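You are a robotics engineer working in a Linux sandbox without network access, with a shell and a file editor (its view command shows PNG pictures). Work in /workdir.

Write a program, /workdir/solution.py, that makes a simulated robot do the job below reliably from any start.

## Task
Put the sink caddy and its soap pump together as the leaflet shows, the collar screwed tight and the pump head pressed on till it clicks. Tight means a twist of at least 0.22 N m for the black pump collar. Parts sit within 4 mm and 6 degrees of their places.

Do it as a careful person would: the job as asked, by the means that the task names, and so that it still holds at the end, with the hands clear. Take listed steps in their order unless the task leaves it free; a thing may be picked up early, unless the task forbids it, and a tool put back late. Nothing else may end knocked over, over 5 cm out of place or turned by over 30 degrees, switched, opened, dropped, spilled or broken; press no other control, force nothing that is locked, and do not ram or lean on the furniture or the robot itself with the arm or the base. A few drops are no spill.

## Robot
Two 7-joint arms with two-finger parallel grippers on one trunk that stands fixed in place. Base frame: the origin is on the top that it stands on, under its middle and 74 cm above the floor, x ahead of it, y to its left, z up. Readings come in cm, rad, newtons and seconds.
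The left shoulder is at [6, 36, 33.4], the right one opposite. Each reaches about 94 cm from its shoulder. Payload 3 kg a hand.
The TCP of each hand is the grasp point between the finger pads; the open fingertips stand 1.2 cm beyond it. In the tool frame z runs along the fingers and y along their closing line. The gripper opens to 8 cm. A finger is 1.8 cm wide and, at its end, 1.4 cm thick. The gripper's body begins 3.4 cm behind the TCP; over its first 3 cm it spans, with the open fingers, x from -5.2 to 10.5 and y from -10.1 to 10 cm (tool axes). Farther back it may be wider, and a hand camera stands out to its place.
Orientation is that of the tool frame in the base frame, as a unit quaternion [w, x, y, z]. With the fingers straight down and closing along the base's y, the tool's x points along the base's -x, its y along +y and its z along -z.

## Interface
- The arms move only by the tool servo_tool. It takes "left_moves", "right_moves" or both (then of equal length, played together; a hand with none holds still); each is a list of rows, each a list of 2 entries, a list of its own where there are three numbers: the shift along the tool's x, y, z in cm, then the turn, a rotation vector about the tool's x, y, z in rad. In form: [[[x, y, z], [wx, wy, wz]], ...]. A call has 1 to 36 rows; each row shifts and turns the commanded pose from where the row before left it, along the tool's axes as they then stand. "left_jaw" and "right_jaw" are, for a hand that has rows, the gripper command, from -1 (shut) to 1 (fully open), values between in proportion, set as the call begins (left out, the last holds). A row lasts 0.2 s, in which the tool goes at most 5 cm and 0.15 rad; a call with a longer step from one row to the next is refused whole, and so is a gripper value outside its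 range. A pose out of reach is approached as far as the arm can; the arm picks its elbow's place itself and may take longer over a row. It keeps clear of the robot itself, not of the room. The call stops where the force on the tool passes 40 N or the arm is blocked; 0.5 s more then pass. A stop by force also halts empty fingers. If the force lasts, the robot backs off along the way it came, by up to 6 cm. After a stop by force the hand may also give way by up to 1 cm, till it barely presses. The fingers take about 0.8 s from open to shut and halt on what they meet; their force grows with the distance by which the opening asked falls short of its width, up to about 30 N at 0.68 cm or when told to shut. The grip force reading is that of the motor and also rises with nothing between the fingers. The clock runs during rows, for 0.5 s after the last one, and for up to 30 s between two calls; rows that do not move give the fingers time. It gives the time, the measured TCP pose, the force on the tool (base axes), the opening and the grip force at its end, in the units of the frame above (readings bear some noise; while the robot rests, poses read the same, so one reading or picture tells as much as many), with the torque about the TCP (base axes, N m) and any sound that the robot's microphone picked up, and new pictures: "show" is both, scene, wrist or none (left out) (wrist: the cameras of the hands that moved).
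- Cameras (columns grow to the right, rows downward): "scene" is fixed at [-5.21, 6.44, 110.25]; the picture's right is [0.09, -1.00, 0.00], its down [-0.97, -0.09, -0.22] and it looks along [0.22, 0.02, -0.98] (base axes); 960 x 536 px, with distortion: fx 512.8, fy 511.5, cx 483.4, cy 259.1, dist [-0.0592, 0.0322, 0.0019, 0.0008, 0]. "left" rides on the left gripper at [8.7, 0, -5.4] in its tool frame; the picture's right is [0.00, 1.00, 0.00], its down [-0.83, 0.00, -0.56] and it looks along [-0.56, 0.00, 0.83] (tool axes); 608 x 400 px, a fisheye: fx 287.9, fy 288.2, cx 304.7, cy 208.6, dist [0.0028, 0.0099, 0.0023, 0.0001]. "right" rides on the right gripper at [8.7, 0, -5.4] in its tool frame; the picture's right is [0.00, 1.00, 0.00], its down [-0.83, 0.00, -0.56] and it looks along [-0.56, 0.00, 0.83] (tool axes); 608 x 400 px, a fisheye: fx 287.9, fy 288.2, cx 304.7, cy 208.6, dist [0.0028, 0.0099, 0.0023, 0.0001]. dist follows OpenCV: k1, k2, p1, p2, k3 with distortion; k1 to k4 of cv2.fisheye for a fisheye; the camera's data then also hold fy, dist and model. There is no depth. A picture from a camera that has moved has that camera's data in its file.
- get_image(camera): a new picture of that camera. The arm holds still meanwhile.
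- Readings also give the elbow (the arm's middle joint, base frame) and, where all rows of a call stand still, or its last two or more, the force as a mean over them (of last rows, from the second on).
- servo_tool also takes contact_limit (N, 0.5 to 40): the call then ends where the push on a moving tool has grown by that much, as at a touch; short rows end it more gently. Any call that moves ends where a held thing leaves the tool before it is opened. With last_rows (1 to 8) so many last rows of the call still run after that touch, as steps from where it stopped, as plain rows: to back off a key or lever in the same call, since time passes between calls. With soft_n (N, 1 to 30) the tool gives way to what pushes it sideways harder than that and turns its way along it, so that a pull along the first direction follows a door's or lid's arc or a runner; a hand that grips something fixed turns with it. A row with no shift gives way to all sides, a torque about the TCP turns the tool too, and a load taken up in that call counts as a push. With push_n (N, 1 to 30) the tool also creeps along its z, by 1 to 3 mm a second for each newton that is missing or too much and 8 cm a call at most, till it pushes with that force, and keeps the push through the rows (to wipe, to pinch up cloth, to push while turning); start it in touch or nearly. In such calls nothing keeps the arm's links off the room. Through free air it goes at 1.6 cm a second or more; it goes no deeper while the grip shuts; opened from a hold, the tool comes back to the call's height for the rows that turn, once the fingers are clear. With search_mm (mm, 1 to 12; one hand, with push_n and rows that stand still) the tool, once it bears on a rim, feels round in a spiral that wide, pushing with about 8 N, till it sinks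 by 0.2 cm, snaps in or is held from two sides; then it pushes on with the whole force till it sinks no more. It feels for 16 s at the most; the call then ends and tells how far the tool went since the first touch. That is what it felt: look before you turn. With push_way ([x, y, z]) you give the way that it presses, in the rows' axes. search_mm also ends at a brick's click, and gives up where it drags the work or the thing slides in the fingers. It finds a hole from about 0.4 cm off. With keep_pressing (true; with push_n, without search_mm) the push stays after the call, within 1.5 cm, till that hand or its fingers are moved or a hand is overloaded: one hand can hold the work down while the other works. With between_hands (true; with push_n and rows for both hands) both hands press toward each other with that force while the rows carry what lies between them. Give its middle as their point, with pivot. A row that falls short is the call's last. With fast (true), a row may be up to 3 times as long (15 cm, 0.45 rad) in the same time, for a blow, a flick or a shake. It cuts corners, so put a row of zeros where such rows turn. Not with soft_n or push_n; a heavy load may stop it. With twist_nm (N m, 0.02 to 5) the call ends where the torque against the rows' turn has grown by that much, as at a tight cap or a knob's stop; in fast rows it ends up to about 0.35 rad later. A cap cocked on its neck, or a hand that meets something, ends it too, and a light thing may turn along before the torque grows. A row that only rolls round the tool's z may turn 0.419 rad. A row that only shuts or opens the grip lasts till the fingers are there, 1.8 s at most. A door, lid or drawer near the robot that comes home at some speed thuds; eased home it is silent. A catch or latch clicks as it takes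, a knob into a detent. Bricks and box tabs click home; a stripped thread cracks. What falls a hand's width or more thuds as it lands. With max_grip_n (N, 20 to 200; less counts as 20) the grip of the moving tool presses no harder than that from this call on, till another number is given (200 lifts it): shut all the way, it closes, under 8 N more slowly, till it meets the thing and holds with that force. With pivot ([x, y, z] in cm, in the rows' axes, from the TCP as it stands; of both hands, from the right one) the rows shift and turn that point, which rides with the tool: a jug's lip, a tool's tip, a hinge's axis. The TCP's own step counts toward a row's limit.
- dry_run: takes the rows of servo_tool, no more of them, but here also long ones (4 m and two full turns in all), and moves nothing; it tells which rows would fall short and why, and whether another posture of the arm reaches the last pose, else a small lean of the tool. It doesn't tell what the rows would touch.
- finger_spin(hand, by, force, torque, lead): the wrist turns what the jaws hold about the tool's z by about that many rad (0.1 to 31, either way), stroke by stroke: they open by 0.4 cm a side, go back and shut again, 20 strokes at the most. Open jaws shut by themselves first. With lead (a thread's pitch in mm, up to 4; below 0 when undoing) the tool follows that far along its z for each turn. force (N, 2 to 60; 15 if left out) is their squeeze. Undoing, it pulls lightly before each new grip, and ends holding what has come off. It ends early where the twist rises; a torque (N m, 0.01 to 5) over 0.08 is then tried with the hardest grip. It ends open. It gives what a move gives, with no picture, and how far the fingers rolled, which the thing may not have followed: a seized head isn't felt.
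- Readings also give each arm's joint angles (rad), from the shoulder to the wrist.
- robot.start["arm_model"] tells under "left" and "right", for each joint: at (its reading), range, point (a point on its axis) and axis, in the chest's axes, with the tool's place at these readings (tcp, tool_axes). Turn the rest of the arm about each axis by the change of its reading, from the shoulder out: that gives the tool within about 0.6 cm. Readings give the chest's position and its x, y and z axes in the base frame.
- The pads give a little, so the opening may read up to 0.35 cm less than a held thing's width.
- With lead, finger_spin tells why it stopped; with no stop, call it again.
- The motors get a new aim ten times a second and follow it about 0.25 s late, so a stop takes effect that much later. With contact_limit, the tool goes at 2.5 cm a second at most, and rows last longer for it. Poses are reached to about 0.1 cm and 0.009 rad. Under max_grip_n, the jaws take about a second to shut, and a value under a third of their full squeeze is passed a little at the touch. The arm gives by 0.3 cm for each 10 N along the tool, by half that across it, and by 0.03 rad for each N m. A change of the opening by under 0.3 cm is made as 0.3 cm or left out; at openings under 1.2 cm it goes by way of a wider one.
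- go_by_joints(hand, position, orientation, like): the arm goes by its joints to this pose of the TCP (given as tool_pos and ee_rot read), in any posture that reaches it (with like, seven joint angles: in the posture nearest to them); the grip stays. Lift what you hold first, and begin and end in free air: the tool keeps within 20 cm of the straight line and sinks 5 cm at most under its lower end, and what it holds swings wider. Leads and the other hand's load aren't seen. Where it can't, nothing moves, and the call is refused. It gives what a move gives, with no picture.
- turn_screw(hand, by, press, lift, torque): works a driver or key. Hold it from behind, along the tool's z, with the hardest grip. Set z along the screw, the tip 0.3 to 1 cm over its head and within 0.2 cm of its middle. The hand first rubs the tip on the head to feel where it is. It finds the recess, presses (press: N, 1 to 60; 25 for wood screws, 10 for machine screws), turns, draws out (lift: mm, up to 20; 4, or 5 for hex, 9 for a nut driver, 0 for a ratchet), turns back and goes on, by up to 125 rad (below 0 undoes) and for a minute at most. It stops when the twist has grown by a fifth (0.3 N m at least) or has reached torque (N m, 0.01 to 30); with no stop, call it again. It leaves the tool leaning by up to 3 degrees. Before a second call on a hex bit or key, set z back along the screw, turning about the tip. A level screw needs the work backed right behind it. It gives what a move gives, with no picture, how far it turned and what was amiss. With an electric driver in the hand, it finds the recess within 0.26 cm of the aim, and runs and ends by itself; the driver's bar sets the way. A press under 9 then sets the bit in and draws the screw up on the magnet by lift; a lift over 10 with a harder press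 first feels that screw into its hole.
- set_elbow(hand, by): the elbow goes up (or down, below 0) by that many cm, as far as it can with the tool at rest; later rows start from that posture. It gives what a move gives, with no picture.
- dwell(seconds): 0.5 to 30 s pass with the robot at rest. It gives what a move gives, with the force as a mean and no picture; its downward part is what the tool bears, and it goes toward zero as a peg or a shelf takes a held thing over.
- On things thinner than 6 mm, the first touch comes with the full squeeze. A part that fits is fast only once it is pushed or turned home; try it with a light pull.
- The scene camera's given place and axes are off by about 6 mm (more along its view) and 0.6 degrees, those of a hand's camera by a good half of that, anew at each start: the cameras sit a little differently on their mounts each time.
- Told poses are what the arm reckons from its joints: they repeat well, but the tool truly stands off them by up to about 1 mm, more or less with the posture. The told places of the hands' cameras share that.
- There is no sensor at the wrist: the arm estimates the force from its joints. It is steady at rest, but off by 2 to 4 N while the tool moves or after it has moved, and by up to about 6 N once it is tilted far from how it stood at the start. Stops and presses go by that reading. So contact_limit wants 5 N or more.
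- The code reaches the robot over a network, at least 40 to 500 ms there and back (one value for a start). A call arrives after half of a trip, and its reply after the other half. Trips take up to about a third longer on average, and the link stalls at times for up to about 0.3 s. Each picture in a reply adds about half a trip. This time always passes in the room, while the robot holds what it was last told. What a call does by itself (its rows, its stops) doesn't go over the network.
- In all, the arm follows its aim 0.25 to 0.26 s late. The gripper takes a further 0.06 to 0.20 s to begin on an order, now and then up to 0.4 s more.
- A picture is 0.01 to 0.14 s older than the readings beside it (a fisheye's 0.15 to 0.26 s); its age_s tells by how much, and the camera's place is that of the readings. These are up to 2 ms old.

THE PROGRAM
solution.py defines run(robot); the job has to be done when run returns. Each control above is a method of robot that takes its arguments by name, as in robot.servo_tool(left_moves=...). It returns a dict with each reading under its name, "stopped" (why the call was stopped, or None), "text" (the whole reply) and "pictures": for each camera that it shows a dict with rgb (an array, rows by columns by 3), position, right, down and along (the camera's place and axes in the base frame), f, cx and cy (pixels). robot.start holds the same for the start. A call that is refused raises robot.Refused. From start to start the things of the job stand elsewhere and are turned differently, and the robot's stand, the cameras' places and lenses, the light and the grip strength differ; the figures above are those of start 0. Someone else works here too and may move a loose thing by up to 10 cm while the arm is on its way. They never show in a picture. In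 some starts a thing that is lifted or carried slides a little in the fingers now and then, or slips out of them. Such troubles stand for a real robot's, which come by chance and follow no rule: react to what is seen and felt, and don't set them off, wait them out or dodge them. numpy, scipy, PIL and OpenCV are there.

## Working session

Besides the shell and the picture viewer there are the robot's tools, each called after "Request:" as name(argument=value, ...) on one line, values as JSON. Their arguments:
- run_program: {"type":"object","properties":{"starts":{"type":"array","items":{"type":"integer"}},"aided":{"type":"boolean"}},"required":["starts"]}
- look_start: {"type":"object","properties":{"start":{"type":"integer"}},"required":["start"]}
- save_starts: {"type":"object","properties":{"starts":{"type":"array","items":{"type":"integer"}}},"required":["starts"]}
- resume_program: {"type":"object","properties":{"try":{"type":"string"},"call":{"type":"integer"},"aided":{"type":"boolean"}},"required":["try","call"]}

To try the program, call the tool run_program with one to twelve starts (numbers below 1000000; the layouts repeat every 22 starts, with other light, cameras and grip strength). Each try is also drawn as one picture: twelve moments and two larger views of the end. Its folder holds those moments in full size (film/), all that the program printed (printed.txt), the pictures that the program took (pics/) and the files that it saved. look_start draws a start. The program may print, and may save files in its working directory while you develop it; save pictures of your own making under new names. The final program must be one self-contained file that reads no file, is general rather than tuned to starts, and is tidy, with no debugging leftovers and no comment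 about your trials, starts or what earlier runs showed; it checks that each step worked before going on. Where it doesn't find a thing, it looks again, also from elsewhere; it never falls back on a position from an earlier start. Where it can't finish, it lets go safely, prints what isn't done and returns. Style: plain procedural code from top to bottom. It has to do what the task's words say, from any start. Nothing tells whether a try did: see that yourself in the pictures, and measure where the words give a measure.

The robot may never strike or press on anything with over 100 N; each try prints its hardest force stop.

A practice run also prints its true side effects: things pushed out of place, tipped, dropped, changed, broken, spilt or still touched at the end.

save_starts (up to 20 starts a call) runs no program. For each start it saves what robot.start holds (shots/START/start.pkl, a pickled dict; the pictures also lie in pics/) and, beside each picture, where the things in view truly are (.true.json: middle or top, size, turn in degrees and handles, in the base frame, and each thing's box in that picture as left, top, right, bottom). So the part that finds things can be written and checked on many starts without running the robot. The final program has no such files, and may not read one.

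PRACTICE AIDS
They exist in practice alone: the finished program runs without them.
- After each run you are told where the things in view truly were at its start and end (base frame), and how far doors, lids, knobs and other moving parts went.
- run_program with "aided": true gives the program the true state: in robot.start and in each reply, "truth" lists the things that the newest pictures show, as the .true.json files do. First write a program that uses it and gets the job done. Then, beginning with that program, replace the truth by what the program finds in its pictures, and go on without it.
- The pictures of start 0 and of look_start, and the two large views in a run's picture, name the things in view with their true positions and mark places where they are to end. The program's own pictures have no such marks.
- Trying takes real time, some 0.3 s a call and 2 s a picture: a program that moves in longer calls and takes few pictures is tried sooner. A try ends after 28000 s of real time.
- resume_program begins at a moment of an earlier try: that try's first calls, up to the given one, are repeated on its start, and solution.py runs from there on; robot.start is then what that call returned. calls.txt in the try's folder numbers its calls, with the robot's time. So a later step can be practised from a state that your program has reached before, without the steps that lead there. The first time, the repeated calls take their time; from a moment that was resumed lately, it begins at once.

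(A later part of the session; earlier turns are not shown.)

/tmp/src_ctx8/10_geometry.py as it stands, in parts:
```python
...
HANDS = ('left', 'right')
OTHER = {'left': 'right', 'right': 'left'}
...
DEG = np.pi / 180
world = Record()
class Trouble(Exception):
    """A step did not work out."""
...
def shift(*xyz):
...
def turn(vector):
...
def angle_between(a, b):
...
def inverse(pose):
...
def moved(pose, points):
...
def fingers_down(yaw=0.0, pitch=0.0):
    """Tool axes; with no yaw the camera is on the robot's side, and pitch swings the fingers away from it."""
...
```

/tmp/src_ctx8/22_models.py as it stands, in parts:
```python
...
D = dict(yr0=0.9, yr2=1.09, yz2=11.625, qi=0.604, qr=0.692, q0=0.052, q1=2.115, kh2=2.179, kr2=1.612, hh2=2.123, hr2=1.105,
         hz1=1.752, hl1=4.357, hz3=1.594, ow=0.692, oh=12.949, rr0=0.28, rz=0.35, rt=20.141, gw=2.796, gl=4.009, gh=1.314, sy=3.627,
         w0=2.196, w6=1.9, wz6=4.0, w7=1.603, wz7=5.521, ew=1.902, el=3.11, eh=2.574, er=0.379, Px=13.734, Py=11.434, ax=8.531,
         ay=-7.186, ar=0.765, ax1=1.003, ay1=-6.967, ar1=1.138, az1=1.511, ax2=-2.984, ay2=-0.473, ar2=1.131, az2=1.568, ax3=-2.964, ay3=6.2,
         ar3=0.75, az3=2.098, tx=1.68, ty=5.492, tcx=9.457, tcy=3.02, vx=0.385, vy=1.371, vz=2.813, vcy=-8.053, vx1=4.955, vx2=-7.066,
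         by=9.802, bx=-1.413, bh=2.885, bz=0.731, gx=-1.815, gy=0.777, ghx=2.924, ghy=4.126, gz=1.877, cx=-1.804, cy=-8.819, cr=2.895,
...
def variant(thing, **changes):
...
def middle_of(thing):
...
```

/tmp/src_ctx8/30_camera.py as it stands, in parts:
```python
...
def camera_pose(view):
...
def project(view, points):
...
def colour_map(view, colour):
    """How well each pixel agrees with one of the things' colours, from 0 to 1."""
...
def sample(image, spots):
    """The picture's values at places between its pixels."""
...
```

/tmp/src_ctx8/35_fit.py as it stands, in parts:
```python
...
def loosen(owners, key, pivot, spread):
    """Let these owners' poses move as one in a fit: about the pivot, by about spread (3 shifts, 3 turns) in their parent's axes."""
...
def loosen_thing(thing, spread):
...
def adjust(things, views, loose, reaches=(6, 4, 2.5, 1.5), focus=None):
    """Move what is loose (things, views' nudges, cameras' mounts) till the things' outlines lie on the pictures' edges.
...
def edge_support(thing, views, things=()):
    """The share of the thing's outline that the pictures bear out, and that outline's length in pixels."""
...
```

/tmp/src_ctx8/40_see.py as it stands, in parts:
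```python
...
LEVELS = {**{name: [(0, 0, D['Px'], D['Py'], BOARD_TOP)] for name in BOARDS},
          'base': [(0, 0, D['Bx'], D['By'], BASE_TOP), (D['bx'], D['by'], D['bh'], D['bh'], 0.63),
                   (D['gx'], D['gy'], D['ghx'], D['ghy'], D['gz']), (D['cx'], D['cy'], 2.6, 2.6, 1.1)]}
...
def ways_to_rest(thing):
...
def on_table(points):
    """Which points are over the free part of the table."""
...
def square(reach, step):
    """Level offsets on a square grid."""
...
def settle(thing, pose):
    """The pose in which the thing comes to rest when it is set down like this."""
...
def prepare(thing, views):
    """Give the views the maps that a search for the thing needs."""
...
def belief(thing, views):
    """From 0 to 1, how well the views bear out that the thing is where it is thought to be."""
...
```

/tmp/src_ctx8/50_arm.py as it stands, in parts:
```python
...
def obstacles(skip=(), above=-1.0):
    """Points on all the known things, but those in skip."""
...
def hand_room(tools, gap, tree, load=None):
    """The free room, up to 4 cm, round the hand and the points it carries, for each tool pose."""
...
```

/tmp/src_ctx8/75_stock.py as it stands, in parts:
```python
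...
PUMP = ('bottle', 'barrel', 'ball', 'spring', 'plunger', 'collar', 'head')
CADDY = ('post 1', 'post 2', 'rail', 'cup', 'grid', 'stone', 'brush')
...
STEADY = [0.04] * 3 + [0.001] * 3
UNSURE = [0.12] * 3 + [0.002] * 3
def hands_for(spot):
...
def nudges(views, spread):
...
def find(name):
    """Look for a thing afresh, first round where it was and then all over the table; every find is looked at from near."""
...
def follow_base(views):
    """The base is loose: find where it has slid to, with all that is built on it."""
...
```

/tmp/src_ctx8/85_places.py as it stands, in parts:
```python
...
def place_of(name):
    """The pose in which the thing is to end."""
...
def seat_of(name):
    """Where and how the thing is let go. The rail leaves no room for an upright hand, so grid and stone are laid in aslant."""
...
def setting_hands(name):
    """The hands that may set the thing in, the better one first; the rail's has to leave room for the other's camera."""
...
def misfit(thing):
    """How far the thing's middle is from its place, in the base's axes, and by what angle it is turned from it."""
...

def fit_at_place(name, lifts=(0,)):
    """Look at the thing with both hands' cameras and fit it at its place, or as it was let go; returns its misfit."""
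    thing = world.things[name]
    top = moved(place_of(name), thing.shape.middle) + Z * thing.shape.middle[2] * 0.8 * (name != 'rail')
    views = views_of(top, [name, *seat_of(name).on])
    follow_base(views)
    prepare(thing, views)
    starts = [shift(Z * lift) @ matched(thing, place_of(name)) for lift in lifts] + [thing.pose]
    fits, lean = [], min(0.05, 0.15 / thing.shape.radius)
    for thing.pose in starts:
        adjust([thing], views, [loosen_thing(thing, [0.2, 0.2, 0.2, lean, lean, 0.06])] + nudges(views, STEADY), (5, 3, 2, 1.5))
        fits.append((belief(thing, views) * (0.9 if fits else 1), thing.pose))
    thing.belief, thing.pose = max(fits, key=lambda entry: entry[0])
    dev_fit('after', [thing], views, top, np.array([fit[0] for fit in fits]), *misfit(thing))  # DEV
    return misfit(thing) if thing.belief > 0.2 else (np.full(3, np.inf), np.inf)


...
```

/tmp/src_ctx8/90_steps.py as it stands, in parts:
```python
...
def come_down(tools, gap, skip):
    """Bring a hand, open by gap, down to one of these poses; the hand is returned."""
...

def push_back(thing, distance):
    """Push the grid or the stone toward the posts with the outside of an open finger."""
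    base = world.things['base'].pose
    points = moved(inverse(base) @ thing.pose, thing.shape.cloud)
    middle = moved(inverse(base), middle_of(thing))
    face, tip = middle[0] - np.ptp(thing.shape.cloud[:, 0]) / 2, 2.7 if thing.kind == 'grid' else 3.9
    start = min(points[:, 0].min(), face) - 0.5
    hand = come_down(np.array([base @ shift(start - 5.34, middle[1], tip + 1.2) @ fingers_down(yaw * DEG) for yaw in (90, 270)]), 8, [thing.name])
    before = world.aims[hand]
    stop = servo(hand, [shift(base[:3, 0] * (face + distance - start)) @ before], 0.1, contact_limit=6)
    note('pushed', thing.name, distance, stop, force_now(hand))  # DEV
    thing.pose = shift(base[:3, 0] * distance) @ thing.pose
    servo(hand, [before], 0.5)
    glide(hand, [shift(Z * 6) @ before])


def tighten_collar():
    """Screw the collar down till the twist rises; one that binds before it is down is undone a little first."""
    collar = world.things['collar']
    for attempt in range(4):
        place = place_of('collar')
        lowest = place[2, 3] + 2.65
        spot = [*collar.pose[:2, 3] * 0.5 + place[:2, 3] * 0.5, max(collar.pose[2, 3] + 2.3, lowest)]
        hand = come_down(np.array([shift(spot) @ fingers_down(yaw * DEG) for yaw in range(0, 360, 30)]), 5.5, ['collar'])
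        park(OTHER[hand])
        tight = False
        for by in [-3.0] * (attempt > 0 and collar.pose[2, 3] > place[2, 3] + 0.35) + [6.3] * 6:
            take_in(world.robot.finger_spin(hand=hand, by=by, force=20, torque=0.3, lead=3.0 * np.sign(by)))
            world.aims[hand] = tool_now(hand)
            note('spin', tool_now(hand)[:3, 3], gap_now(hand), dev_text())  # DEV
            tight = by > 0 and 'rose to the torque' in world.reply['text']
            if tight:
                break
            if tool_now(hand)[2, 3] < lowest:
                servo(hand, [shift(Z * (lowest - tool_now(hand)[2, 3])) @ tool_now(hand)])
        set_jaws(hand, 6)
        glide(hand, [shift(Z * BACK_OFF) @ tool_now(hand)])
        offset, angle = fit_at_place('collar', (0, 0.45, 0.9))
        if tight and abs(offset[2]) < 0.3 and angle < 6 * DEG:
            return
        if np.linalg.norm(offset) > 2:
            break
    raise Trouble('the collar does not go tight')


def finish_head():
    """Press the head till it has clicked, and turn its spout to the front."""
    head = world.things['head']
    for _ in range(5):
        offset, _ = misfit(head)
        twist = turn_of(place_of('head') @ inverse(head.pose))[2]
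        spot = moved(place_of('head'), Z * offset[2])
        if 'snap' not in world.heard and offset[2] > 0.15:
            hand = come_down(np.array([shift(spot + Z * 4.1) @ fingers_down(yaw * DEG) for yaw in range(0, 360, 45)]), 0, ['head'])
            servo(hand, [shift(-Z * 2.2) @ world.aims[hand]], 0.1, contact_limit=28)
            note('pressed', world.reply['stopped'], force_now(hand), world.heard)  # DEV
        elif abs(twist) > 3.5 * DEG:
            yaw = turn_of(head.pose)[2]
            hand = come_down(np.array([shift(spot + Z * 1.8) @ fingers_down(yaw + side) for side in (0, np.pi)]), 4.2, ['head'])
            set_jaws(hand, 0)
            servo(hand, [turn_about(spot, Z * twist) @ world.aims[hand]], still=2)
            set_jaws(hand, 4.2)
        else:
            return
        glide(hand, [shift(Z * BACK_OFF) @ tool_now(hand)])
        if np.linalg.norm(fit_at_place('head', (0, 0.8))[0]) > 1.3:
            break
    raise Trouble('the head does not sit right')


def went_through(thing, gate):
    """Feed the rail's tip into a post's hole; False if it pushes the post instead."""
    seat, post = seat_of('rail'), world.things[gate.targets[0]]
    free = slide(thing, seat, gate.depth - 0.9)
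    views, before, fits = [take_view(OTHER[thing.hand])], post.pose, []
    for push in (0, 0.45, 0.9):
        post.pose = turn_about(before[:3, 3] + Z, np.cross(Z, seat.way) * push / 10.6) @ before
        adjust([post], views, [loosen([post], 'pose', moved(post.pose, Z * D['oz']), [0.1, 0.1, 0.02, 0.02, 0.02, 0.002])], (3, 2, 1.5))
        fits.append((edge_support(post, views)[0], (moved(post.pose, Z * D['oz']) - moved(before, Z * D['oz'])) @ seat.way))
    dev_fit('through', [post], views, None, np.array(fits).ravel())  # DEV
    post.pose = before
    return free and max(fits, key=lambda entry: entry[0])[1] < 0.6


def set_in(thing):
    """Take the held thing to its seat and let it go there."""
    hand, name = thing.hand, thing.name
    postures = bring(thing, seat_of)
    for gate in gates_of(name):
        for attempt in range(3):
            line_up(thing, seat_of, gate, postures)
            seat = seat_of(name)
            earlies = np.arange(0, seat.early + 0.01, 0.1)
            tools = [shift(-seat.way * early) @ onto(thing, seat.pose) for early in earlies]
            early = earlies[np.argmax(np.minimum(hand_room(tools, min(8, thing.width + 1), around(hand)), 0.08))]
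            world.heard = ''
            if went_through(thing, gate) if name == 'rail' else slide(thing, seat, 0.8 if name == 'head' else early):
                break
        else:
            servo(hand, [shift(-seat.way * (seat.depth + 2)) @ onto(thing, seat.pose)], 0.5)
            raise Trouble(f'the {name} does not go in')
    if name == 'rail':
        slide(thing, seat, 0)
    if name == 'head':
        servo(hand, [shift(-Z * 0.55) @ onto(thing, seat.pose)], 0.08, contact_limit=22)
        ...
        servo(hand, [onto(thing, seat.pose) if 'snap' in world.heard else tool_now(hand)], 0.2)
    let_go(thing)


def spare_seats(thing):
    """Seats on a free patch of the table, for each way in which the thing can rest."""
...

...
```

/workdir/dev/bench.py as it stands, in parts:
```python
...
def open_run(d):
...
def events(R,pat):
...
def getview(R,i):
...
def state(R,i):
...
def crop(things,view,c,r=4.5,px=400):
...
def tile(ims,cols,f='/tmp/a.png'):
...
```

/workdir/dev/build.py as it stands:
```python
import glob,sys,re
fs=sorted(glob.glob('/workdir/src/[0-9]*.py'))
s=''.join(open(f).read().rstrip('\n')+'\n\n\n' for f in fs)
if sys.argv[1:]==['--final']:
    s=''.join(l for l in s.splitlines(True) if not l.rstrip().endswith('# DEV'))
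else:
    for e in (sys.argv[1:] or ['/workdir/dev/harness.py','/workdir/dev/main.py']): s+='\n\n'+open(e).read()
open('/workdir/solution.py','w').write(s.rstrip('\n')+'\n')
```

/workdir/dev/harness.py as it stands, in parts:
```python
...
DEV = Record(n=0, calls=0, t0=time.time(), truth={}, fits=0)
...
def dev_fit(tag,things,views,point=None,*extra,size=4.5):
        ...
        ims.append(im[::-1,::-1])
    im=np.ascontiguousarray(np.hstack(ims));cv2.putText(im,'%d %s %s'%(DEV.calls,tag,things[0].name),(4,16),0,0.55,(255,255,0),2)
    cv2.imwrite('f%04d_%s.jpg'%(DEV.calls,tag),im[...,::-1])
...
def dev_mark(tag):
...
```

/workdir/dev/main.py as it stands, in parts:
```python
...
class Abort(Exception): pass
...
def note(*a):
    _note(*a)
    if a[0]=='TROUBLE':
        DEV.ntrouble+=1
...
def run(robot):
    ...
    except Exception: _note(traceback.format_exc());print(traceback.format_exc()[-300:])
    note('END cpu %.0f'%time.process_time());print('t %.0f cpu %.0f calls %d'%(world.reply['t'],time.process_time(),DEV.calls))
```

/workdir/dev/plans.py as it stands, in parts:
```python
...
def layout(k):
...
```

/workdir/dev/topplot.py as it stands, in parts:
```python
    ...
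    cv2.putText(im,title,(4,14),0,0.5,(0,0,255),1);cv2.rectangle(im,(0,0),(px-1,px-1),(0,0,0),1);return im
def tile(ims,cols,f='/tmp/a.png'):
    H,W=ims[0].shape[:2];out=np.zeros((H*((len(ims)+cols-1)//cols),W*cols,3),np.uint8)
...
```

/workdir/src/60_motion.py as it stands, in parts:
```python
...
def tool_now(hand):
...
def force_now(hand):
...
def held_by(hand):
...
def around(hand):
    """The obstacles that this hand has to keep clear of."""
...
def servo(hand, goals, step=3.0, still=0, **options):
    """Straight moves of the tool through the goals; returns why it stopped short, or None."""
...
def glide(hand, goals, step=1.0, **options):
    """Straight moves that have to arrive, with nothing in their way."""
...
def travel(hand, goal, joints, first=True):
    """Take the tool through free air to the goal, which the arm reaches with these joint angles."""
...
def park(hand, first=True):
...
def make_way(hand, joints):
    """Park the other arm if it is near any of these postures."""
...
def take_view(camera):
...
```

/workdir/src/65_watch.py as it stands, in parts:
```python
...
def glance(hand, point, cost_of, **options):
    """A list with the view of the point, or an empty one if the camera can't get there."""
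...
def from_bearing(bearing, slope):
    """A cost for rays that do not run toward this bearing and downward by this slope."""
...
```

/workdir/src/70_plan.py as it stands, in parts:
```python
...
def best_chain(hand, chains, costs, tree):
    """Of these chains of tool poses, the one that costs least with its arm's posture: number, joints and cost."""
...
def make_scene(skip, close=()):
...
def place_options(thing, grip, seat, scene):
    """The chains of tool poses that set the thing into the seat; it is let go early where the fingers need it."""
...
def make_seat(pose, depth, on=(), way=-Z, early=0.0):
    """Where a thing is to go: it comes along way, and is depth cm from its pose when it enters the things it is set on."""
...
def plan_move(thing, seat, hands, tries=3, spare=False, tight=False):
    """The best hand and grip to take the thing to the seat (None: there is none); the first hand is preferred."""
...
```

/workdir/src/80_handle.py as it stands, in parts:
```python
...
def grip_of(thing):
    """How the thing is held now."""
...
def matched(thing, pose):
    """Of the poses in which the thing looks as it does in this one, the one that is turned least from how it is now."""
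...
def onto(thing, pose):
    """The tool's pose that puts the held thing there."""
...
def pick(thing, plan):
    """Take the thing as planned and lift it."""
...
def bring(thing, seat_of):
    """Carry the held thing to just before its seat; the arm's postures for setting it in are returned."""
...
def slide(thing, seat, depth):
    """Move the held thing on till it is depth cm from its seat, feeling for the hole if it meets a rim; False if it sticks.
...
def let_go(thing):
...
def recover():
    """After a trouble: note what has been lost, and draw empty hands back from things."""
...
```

```bash
cd /workdir; python - <<'E'
s=open('src/85_places.py').read()
a=s.index('def fit_at_place')
s=s[:a]+'''def likely_poses(thing):
    """Where the thing may have come to rest after it was let go; first of all, at its place."""
    place, ahead = matched(thing, place_of(thing.name)), world.things['base'].pose[:3, 0]
    if thing.name == 'grid':
        return [place] + [settle(thing, shift(Z - ahead * back) @ place) for back in (0.4, 0.8, 1.2, 1.6)]
    shifts = {'collar': [Z * 0.45, Z * 0.9], 'head': [Z * 0.8], 'stone': [ahead * far for far in (-0.6, 0.6, -1.2, 1.2)]}
    return [place] + [shift(offset) @ place for offset in shifts.get(thing.name, [])]


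def fit_at_place(thing):
    """Look at the thing with both hands' cameras and fit it at its place, or as it was let go; returns its misfit.

    Of the barrel only the top counts, as the rest of its outline is much like that of the bottle's neck."""
    name = thing.name
    top = moved(place_of(name), thing.shape.middle) + Z * thing.shape.middle[2] * 0.8 * (name != 'rail')
    views = views_of(top, [name, *seat_of(name).on])
    follow_base(views)
    prepare(thing, views)
    fits, lean = [], min(0.05, 0.15 / thing.shape.radius)
    for thing.pose in likely_poses(thing) + [thing.pose]:
        adjust([thing], views, [loosen_thing(thing, [0.2, 0.2, 0.2, lean, lean, 0.06])] + nudges(views, STEADY), (5, 3, 2, 1.5))
        fits.append((belief(thing, views), thing.pose))
    thing.belief, thing.pose = fits[np.argmax([fit[0] * (0.9 if k else 1) for k, fit in enumerate(fits)])]
    if name == 'barrel':
        upper = thing.shape.edges[:, 0, 2] > D['fz1'] + 0.2
        shape = variant(thing.shape, edges=thing.shape.edges[upper], sharp=thing.shape.sharp[upper])
        thing.belief = min(thing.belief, edge_support(variant(thing, shape=shape), views)[0] - 0.08)
    dev_fit('after', [thing], views, top, thing.belief, np.array([fit[0] for fit in fits]), *misfit(thing))  # DEV
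    return misfit(thing) if thing.belief > 0.25 else (np.full(3, np.inf), np.inf)


def shows_in_bore(view, name):
    """Seen from straight above, the ball lights up the barrel's dark floor, and the spring gilds its wall."""
    barrel = world.things['barrel']
    adjust([barrel], [view], nudges([view], UNSURE), (6, 4, 2), moved(barrel.pose, Z * D['yz']))
    circle = np.array([turn(Z * angle * DEG)[:3, 0] for angle in range(0, 360, 15)])
    image = colour_map(view, 'gold') if name == 'spring' else np.float32(view.image).mean(axis=2)
    middle, floor, wall, coil = (sample(image, project(view, moved(barrel.pose, circle * radius + Z * height)))
                                 for radius, height in ((0.15, 7.7), (0.35, 7.7), (0.73, 10), (0.63, 10.4)))
    dev_fit('bore', [barrel], [view], moved(barrel.pose, Z * D['yz']), name, float(coil.mean()), float(np.percentile([middle, floor], 25) / (np.median(wall) + 1e-6)), world.heard, size=1.6)  # DEV
    return coil.mean() > 0.2 if name == 'spring' else np.percentile([middle, floor], 25) > 0.5 * np.median(wall)


def in_bore(thing):
    """Whether the ball or the spring is deep in the barrel; if no camera can look into it, no fall may have been heard."""
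    mouth, looked = moved(world.things['barrel'].pose, Z * D['yz']), False
    thing.pose, thing.belief = place_of(thing.name), 0.0
    for hand in sorted(HANDS, key=lambda hand: np.linalg.norm(tool_now(hand)[:3, 3] - mouth)):
        for view in glance(hand, mouth, lambda rays: 300 * angle_between(rays, -Z) ** 2, distances=(13, 15), ignore=PUMP, content=0):
            if angle_between(mouth - camera_pose(view)[:3, 3], -Z) < 0.12:
                looked = True
                if shows_in_bore(view, thing.name):
                    return True
        park(hand)
    return not looked and 'thud' not in world.heard


def in_place(thing):
    """Whether the thing is seen to sit in its place; the collar need not be screwed down yet, nor the head pressed on."""
    if thing.hand or np.linalg.norm(misfit(thing)[0][:2]) > 3:
        return False
    if thing.name in ('ball', 'spring'):
        return in_bore(thing)
    offset, angle = fit_at_place(thing)
    for again in range(3 if thing.name in ('grid', 'stone') else 0):
        unsure = offset[0] < -0.2 if thing.name == 'stone' else offset[0] < -0.2 or offset[2] > 0.2 or angle > 3 * DEG or not again
        if unsure and offset[0] > -2.5 and abs(offset[1]) < 0.6 and angle < 0.3:
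            push_back(thing)
            offset, angle = fit_at_place(thing)
    if thing.name == 'collar':
        return np.linalg.norm(offset[:2]) < 0.4 and -0.3 < offset[2] < 1.9 and angle < 10 * DEG
    if thing.name == 'head':
        return np.linalg.norm(offset[:2]) < 0.45 and -0.4 < offset[2] < 1.1 and angle < 0.6
    return np.linalg.norm(offset[:2]) < (0.35 if thing.name == 'stone' else 0.45) and abs(offset[2]) < 0.35 and angle < 5.5 * DEG


'''
open('src/85_places.py','w').write(s)

s=open('src/90_steps.py').read()
def cut(s,a,b,new):
    i=s.index(a);j=s.index(b) if b else len(s);return s[:i]+new+s[j:]
s=cut(s,'def push_back','def tighten_collar','''def push_back(thing):
    """Push the grid or the stone toward the posts, up to its place, with the outside of an open finger."""
    base, place = world.things['base'].pose, place_of(thing.name)
    x, y, _ = moved(inverse(base) @ place, thing.shape.middle)
    face, tip = x - np.ptp(thing.shape.cloud[:, 0]) / 2, 2.7 if thing.kind == 'grid' else 3.9
    start = min(moved(inverse(base) @ thing.pose, thing.shape.cloud)[:, 0].min(), face - 1.5) - 0.5
    hand = come_down(np.array([base @ shift(start - 5.34, y, tip + 1.2) @ fingers_down(yaw * DEG) for yaw in (90, 270)]), 8, [thing.name])
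    before = world.aims[hand]
    stop = servo(hand, [shift(base[:3, 0] * (face - start)) @ before], 0.12, still=2, contact_limit=7)
    note('pushed', thing.name, stop, force_now(hand), (tool_now(hand) - before)[:3, 3], face - start)  # DEV
    thing.pose = matched(thing, place)
    servo(hand, [before], 0.5)
    glide(hand, [shift(Z * 6) @ before])


''')
s=s.replace('''def tighten_collar():
    """Screw the collar down till the twist rises; one that binds before it is down is undone a little first."""
    collar = world.things['collar']
''','''def tighten_collar(collar):
    """Screw the collar down till the twist rises; one that binds before it is down is undone a little first."""
''').replace("fit_at_place('collar', (0, 0.45, 0.9))","fit_at_place(collar)").replace('''def finish_head():
    """Press the head till it has clicked, and turn its spout to the front."""
    head = world.things['head']
''','''def finish_head(head):
    """Press the head till it has clicked, and turn its spout to the front."""
''').replace("fit_at_place('head', (0, 0.8))","fit_at_place(head)")
s=cut(s,'def went_through','def set_in','''def went_through(rail, gate):
    """Feed the rail's tip through a post's hole; if it pushes the post along instead, it is drawn back."""
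    seat, post, observer = seat_of('rail'), world.things[gate.targets[0]], OTHER[rail.hand]
    before = world.aims[rail.hand]
    free = slide(rail, seat, gate.depth - 1.5)
    view, fits = take_view(observer), []
    for push in (0, 0.5, 1.0, 1.5):
        pushed = variant(post, pose=shift(seat.way * push) @ post.pose)
        hole = moved(pushed.pose, Z * D['oz'])
        adjust([pushed], [view], [loosen([pushed], 'pose', hole, [0.1, 0.15, 0.02, 0.02, 0.02, 0.002])], (3, 2, 1.5))
        fits.append((edge_support(pushed, [view])[0], (moved(pushed.pose, Z * D['oz']) - moved(post.pose, Z * D['oz'])) @ seat.way))
    dev_fit('through', [post], [view], None, np.array(fits).ravel())  # DEV
    if free and max(fits)[1] < 0.8:
        return True
    servo(rail.hand, [shift(-seat.way * 0.6) @ before], 0.3)
    follow_base(glance(observer, middle_of(world.things['base']), from_bearing(0, 60), distances=(22, 28), ignore=['base']))
    return False


''')
s=s.replace('''            raise Trouble(f'the {name} does not go in')''','''            thing.awkward = name in world.doubts
            world.doubts.append(name)
            raise Trouble(f'the {name} does not go in')''')
s=cut(s,'def spare_seats','def run','''def free_patches(thing):
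    """Two places near the front of the base where the table has room for the thing."""
    spots = world.origin + square(36, 2)
    spots = spots[on_table(spots)]
    room = np.minimum(obstacles([thing.name]).query(spots + Z * 0.5)[0], np.hypot(spots[:, 0] + 1, spots[:, 1]) - 8)
    worth = np.minimum(room, thing.shape.radius + 7) - 0.15 * np.linalg.norm(spots - world.origin + X * 14, axis=1)
    first = spots[worth.argmax()]
    return first, spots[np.argmax(worth - 100 * (np.linalg.norm(spots - first, axis=1) < 12))]


def spare_seats(thing):
    """Seats on the free table, for each way in which the thing can rest."""
    for spot in free_patches(thing):
        for lying, count in ways_to_rest(thing):
            for yaw in (0, 90, 45, 135, 180, 270)[:(1, 6, 4, 4, 1)[count]]:
                pose = shift(spot) @ turn(Z * yaw * DEG) @ lying @ shift(-thing.shape.weight)
                yield make_seat(shift(Z * 0.1) @ settle(thing, pose), 0, early=0.4)


def put_down(thing):
    """Lower the held thing onto the free table, however it sits in the fingers, and let it go."""
    hand = thing.hand
    tools = np.array([shift(spot + Z * 1.5) @ fingers_down(yaw * DEG) for spot in free_patches(thing) for yaw in range(0, 360, 45)])
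    chains = np.stack([shift(Z * (2 * thing.shape.radius + 2)) @ tools, tools], axis=1)
    way = best_chain(hand, chains, np.where(hand_room(tools, 8, around(hand)) > 0.1, 0.0, np.inf), around(hand))
    if not np.isfinite(way.cost):
        raise Trouble(f'there is no room to put the {thing.name} down')
    make_way(hand, way.joints)
    travel(hand, way.chain[0], way.joints[0])
    servo(hand, [way.chain[1]], 0.3, contact_limit=7)
    thing.belief = 0.0
    let_go(thing)


def set_aside(thing):
    """Set the thing down on the table, so that it can be taken from there to its seat."""
    for seat in spare_seats(thing):
        if not plan_move(variant(thing, hand=None, pose=seat.pose), seat_of(thing.name), setting_hands(thing.name), 1):
            continue
        if thing.hand:
            chains, costs = place_options(thing, grip_of(thing), seat, make_scene([thing.name]))
            plan = np.isfinite(best_chain(thing.hand, chains, costs, around(thing.hand)).cost)
        else:
            plan = plan_move(thing, seat, hands_for(middle_of(thing)), 2, spare=True)
        if plan:
            note('aside', thing.name, seat.pose[:3, 3], seat.pose[:3, 2])  # DEV
            if not thing.hand:
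                pick(thing, plan)
            bring(thing, lambda _: seat)
            servo(thing.hand, [onto(thing, seat.pose)], 0.3, contact_limit=7)
            thing.belief = 0.0
            return let_go(thing)
    if not thing.hand:
        raise Trouble(f'there is no way to grip the {thing.name}')
    put_down(thing)


def advance(thing):
    """Take the thing to its seat or, if that can't be done in one go, to where it is easier to take."""
    if not thing.hand:
        thing = find(thing.name) if thing.belief < 0.25 else thing
        plan = plan_move(thing, seat_of(thing.name), setting_hands(thing.name))
        note('plan', thing.name, plan and (plan.hand, round(plan.cost, 1), plan.grip.pose[:3, 3], plan.grip.pose[:3, 2], plan.pick.joints[0]))  # DEV
        if plan is None:
            return set_aside(thing)
        pick(thing, plan)
    if thing.belief == 0:
        put_down(thing)
    elif thing.awkward:
        set_aside(thing)
    else:
        set_in(thing)


def install(name):
    """Work on the thing till it is seen to be in its place, trying again after every trouble."""
    for _ in range(14):
        thing = world.things[name]
        try:
            if not in_place(thing):
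                advance(thing)
                continue
            if name == 'collar':
                tighten_collar(thing)
            if name == 'head':
                finish_head(thing)
            return
        except Trouble as trouble:
            print(f'{name}: {trouble}'[:90])
            note('TROUBLE', name, trouble)  # DEV
            recover()
    raise Trouble(f'the {name} does not get into its place')


def build():
    for name in PUMP + CADDY:
        if name not in world.built:
            dev_mark(name)  # DEV
            install(name)
            if name in PUMP[1:-1]:
                world.things[name].pose = matched(world.things[name], place_of(name))
            world.built.append(name)


def clear_hands():
    """Set down whatever is still held, and take both hands away from the work."""
    for hand in sorted(HANDS, key=lambda hand: (bool(held_by(hand)), tool_now(hand)[2, 3])):
        for _ in range(4):
            try:
                for thing in held_by(hand):
                    put_down(thing)
                park(hand)
            except Trouble:
                recover()


''')
open('src/90_steps.py','w').write(s)
E
cat > /tmp/m/b.py <<'E'
exec(open('/workdir/dev/bench.py').read())
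tr=lambda *a:""
ims=[]
def dev_fit(tag,things,views,*a,**k):
    print(tag,a[1:]);ims.extend(crop(things,v,a[0],5,300) for v in views)
R=open_run('018_start65');ids=[k for k in R.ids if k<=227][-2:]
T=state(R,ids[-1]);views=[getview(R,k) for k in ids];world.built=['post 1','post 2','rail','cup']
views_of=lambda *a:views
fit_at_place(T['grid']);print(middle_of(T['grid']),R.truth['grid'])
R=open_run('018_start52')
for i,l in events(R,'through'):
    print(l[:200])
for d in ('017_start22','017_start23','017_start27','018_start47','018_start60'):
    R=open_run(d);dev_fit=lambda *a,**k:None
    for i,_ in events(R,'bore')[:3]:
        T=state(R,i);v=getview(R,i)
        print(d,i,shows_in_bore(v,'ball'),shows_in_bore(v,'spring'),angle_between(moved(T['barrel'].pose,Z*11.8)-camera_pose(v)[:3,3],-Z).round(3))
tile(ims,4)
E
OPENBLAS_NUM_THREADS=1 python /tmp/m/b.py
```

```text
after (np.float64(0.7572502187623222), array([0.5 , 0.62, 0.76, 0.76, 0.63, 0.24]), array([-0.99, -0.03,  0.32]), np.float64(0.1230971818943671))
[31.24 11.59  2.82] {'name': 'slatted drip grid', 'centre': [31.2, 11.6, 2.9], 'size': [8.0, 5.6, 1.4], 'yaw': 90.0, 'tilt': 8, 'foot_top_z': [1.8, 3.9]}
through post 2 [37.67 -0.24  6.86] s0.76 lean[0.52 4.33] [0.76 0.06 0.8  0.47 0.76 0.87] TRUE post 2=[37.8, 15.3, 6.9] y90.0 t0
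through post 2 [37.76 -0.    6.86] s0.64 lean[1.31 3.87] [0.62 0.02 0.62 0.43 0.64 0.86] TRUE post 2=[37.7, 18.1, 6.9] y93.0 t0
through post 2 [37.69 -0.04  6.85] s0.13 lean[0.04 4.81] [0.32 0.   0.34 0.35 0.13 0.89] TRUE post 2=[37.7, 18.1, 6.9] y93.0 t0
through post 1 [37.61 15.86  6.9 ] s0.06 lean[0.3  4.95] [0.27 0.01 0.19 0.31 0.06 0.87] TRUE post 1=[38.7, 2.1, 6.9] y93.0 t2
017_start22 120 True False 0.013
017_start22 150 False True 0.023
017_start23 126 True False 0.024
017_start23 159 False True 0.008
017_start27 135 False False 0.02
017_start27 139 False False 0.021
017_start27 143 False False 0.021
018_start47 173 True False 0.031
018_start60 130 False False 0.015
018_start60 154 True False 0.016
018_start60 185 False True 0.024
```

```bash
cd /workdir; cat > /tmp/m/c.py <<'E'
__name__='x'
exec(open('/workdir/dev/plans.py').read())
class Done(Exception): pass
def pick(thing,plan): raise Done('%s cost %.1f w %.1f open %.1f grip %s %s'%(plan.hand,plan.cost,plan.grip.width,plan.grip.open,plan.grip.pose[:3,3].round(1),plan.grip.pose[:3,2].round(1)))
def note(*a):
    if a[0]=='aside': print('    ',*a)
for k in map(int,sys.argv[1:]):
    T=layout(k)
    if T is None: continue
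    for n in PUMP+CADDY:
        if not hasattr(T[n],'missing'):
            t0=time.time();p=plan_move(T[n],seat_of(n),setting_hands(n));dt=time.time()-t0
            if p is None or p.cost>7 or dt>10:
                r=p and (p.hand,round(float(p.cost),1),round(p.grip.open-p.grip.width,1))
                if p is None:
                    try: set_aside(T[n])
                    except (Done,Trouble) as e: r='ASIDE %s'%e
                print(k,n,np.round(middle_of(T[n])[:2]),r,'%.0fs %.0fs'%(dt,time.time()-t0),flush=True)
        T[n].pose=place_of(n)
E
(OPENBLAS_NUM_THREADS=1 timeout 560 python /tmp/m/c.py 0 1 2 3 4 5 6 > /tmp/m/c1.txt 2>&1 &  OPENBLAS_NUM_THREADS=1 timeout 560 python /tmp/m/c.py 8 10 11 13 15 16 18 19 21 > /tmp/m/c2.txt 2>&1; wait); cat /tmp/m/c1.txt /tmp/m/c2.txt
```

```text
     aside head [14.11 18.51  0.1 ] [0. 0. 1.]
0 head [17. 43.] ASIDE left cost 14.8 w 0.7 open 1.5 grip [-4.3  0.   2.5] [ 0.2  0.  -1. ] 3s 48s
     aside stone [18.11  5.8   0.1 ] [0. 0. 1.]
0 stone [  9. -21.] ASIDE left cost 8.4 w 3.8 open 5.4 grip [0.  2.2 2.2] [-0.  -0.7 -0.7] 2s 6s
     aside head [18.11 11.51  0.1 ] [0. 0. 1.]
1 head [18. 33.] ASIDE left cost 10.7 w 0.7 open 2.3 grip [-4.4  0.   2.4] [ 0.3  0.  -1. ] 3s 12s
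1 stone [ 12. -14.] ('left', 7.6, 1.6) 2s 2s
2 head [17. 54.] ('left', 7.2, 1.6) 1s 1s
3 ball [35. 32.] ('left', 7.4, 1.6) 2s 2s
3 collar [13. 55.] ('left', 7.5, 1.6) 3s 3s
3 head [25. 52.] ('left', 11.2, 0.8) 21s 21s
3 grid [ 23. -28.] ('right', 9.0, 1.6) 2s 2s
3 stone [ 16. -16.] ('left', 10.1, 1.6) 2s 2s
4 plunger [36. 30.] ASIDE there is no way to grip the plunger 4s 34s
4 collar [11. 56.] ('left', 8.4, 1.6) 3s 3s
     aside head [13.11 16.51  0.1 ] [0. 0. 1.]
4 head [13. 50.] ASIDE left cost 9.2 w 2.6 open 4.2 grip [-0.6 -0.2  1.9] [ 0.7  0.2 -0.7] 5s 14s
4 stone [  6. -16.] ASIDE there is no way to grip the stone 12s 121s
6 rail [ 36. -43.] ('right', 7.2, 1.6) 2s 2s
6 grid [ 21. -30.] ASIDE there is no way to grip the grid 2s 30s
6 stone [ 29. -37.] ('left', 7.6, 1.6) 1s 1s
8 ball [33. 26.] ASIDE there is no way to grip the ball 5s 19s
8 head [16. 45.] ASIDE there is no way to grip the head 3s 64s
8 stone [ 18. -25.] ('left', 8.0, 1.6) 1s 1s
     aside head [18.11 11.51  0.1 ] [0. 0. 1.]
10 head [18. 36.] ASIDE left cost 9.4 w 0.7 open 2.3 grip [-4.2  0.   2.3] [ 0.7 -0.  -0.7] 3s 12s
10 stone [ 19. -24.] ('left', 7.1, 1.6) 1s 1s
     aside head [13.11 16.51  0.1 ] [0. 0. 1.]
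11 head [19. 42.] ASIDE left cost 14.3 w 0.7 open 1.5 grip [-3.7  0.   2.2] [ 0.2  0.  -1. ] 4s 16s
11 grid [  8. -18.] ('right', 9.7, 1.6) 1s 1s
     aside plunger [16.83 -5.41  0.88] [ 0.71  0.7  -0.08]
13 plunger [54. 23.] ASIDE left cost 6.6 w 0.9 open 1.7 grip [0.9 0.1 2.7] [-1.  -0.1 -0.2] 3s 12s
13 rail [ 35. -41.] ASIDE there is no way to grip the rail 2s 24s
13 grid [ 30. -49.] ('right', 7.5, 1.6) 1s 1s
13 stone [ 26. -36.] ('left', 9.8, 0.8) 3s 3s
15 head [25. 44.] ('left', 9.0, 1.6) 1s 1s
15 stone [ 15. -25.] ('left', 8.4, 1.6) 1s 1s
     aside bottle [18.11 -4.76  2.9 ] [0. 1. 0.]
16 bottle [59. 29.] ASIDE left cost 4.0 w 5.6 open 7.2 grip [-0.5  0.   2.4] [1.  0.  0.3] 2s 16s
18 plunger [35. 44.] ('left', 7.9, 0.8) 3s 3s
18 head [26. 44.] ('left', 8.1, 1.6) 1s 1s
19 spring [22. 29.] ('right', 7.2, 0.8) 5s 5s
19 head [19. 49.] ('left', 9.7, 1.6) 2s 2s
19 stone [ 15. -15.] ('left', 7.3, 1.6) 2s 2s
21 rail [ 35. -26.] ('right', 7.1, 1.6) 2s 2s
21 brush [ 57. -26.] ('right', 7.1, 1.6) 3s 3s
```

```bash
cd /workdir; cat dev/topplot.py | head -40; cat > /tmp/m/d.py <<'E'
__name__='x'
exec(open('/workdir/dev/plans.py').read())
ims=[]
for k,n in ((4,'plunger'),(4,'stone'),(6,'grid'),(8,'ball'),(8,'head'),(13,'rail')):
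    T=layout(k);order=PUMP+CADDY
    for m in order[:order.index(n)]: T[m].pose=place_of(m)
    c=middle_of(T[n]);im=np.full((440,440,3),255,np.uint8)
    P=lambda p:(np.array([220,220])+np.stack([-(p[...,1]-c[1]),-(p[...,0]-c[0])],-1)*10).astype(int)
    for t in T.values():
        pts=moved(t.pose,t.shape.cloud if t.name not in LEVELS else t.shape.edges[:,0])
        for p,q in zip(pts,P(pts)): cv2.circle(im,tuple(q.tolist()),1,(0,0,255) if t.name==n else (200-min(200,int(p[2]*15)),)*3,-1)
        cv2.putText(im,t.name,tuple(P(middle_of(t)).tolist()),0,0.45,(255,0,0),1)
    for h in HANDS:
        for r in (13.6,7): cv2.circle(im,tuple(P(world.arms[h].point[0]).tolist()),int(r*10),(0,160,0),1)
    cv2.circle(im,tuple(P(np.array([-1.,0,0])).tolist()),75,(0,160,0),1)
    cv2.putText(im,'%d %s %s'%(k,n,c.round(1)),(4,16),0,0.55,(0,0,0),2);ims.append(im);print(k,n,T[n].truth)
cv2.imwrite('/tmp/a.png',np.vstack([np.hstack(ims[:3]),np.hstack(ims[3:])]))
E
OPENBLAS_NUM_THREADS=1 python /tmp/m/d.py
```

```text
# top view of things round a spot
def topplot(c,r=17,px=340,title='',tools=()):
    im=np.full((px,px,3),255,np.uint8);f=lambda p:np.round(np.stack([(c[1]-p[...,1]),(c[0]-p[...,0])],-1)/r*px/2+px/2).astype(int)
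    for h in HANDS:
        a=world.arms[h].point[0];cv2.circle(im,tuple(f(a).tolist()),int(7/r*px/2),(180,180,180),-1);cv2.circle(im,tuple(f(a).tolist()),int(13.6/r*px/2),(180,180,180),1)
    cv2.circle(im,tuple(f(np.array([-1,0,0.])).tolist()),int(6/r*px/2),(180,180,180),-1)
    for n,t in sorted(world.things.items(),key=lambda e:e[0] not in FURNITURE):
        P=moved(t.pose,t.shape.cloud);col=(255,200,150) if n in BOARDS else (150,220,150) if n=='base' else (200,200,200) if n=='leaflet' else (0,0,160)
        for u,v in f(P).tolist(): cv2.circle(im,(u,v),2 if n in FURNITURE else 1,col,-1)
        if n not in FURNITURE: cv2.putText(im,n,tuple((f(middle_of(t))+[8,-12]).tolist()),0,0.4,(0,0,0),1)
    for T,gap in tools:
        m,h=hand_boxes(gap)
        for k in range(len(m)):
            cv2.polylines(im,[cv2.convexHull(f(moved(T,box_corners(m[k:k+1],h[k:k+1]))).astype(np.int32))],True,(0,150,0),1)
    cv2.putText(im,title,(4,14),0,0.5,(0,0,255),1);cv2.rectangle(im,(0,0),(px-1,px-1),(0,0,0),1);return im
def tile(ims,cols,f='/tmp/a.png'):
    H,W=ims[0].shape[:2];out=np.zeros((H*((len(ims)+cols-1)//cols),W*cols,3),np.uint8)
    for k,i in enumerate(ims): out[k//cols*H:k//cols*H+H,k%cols*W:k%cols*W+W]=i
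    cv2.imwrite(f,out)
4 plunger {'name': 'pump plunger', 'centre': [35.6, 30.1, 0.6], 'size': [1.5, 1.5, 4.4], 'yaw': -22.0, 'tilt': 95, 'foot_top_z': [-0.4, 1.7]}
4 stone {'name': 'scouring stone', 'centre': [5.7, -15.6, 1.3], 'size': [6.2, 3.8, 2.6], 'yaw': -115.0, 'tilt': 0, 'foot_top_z': [0.0, 2.6]}
6 grid {'name': 'slatted drip grid', 'centre': [21.0, -29.5, 0.7], 'size': [8.0, 5.6, 1.4], 'yaw': 95.0, 'tilt': 0, 'foot_top_z': [0.0, 1.4]}
8 ball {'name': 'steel valve ball', 'centre': [33.3, 26.4, 0.7], 'size': [1.4, 1.4, 1.4], 'yaw': -139.0, 'tilt': 112, 'foot_top_z': [-0.4, 1.8]}
8 head {'name': 'steel pump head', 'centre': [15.9, 45.1, 1.2], 'size': [2.6, 6.3, 2.4], 'yaw': -162.0, 'tilt': 0, 'foot_top_z': [0.0, 2.4]}
13 rail {'name': 'steel cloth rail', 'centre': [35.2, -41.3, 2.7], 'size': [1.8, 1.8, 20.1], 'yaw': -90.0, 'tilt': 90, 'foot_top_z': [1.6, 3.7]}
```

View /tmp/a.png

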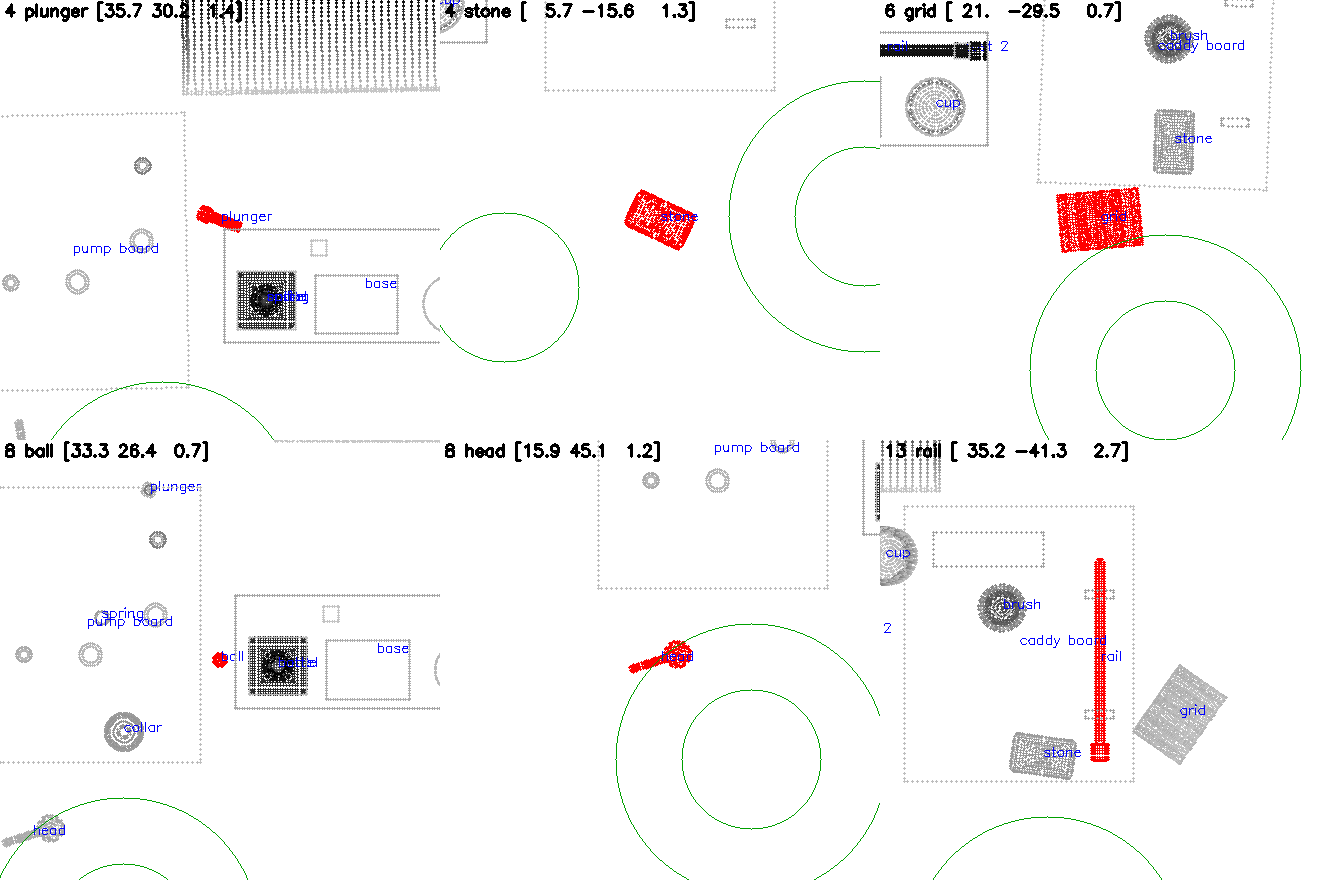

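```bash
cd /workdir; python - <<'E'
s=open('dev/main.py').read()
s=s.replace("""    if a[0]=='TROUBLE':""","""    if a[0] in('TROUBLE','search','plan') and world.reply['t']>json.load(open('/workdir/modes.json')).get('cap',1e9): raise Abort('too long')
    if a[0]=='TROUBLE':""")
s=s.replace("note('END cpu %.0f'%time.process_time());","import resource;note('END cpu %.0f rss %.0f'%(time.process_time(),resource.getrusage(0).ru_maxrss/1e3));")
open('dev/main.py','w').write(s)
E
echo '{"max":6,"cap":1300}' > modes.json; python dev/build.py; python -m pyflakes solution.py 2>&1 | head; free -m
```

```text
python3.13: No module named pyflakes
               total        used        free      shared  buff/cache   available
Mem:            3984         357        3537          13         314        3627
Swap:              0           0           0
```

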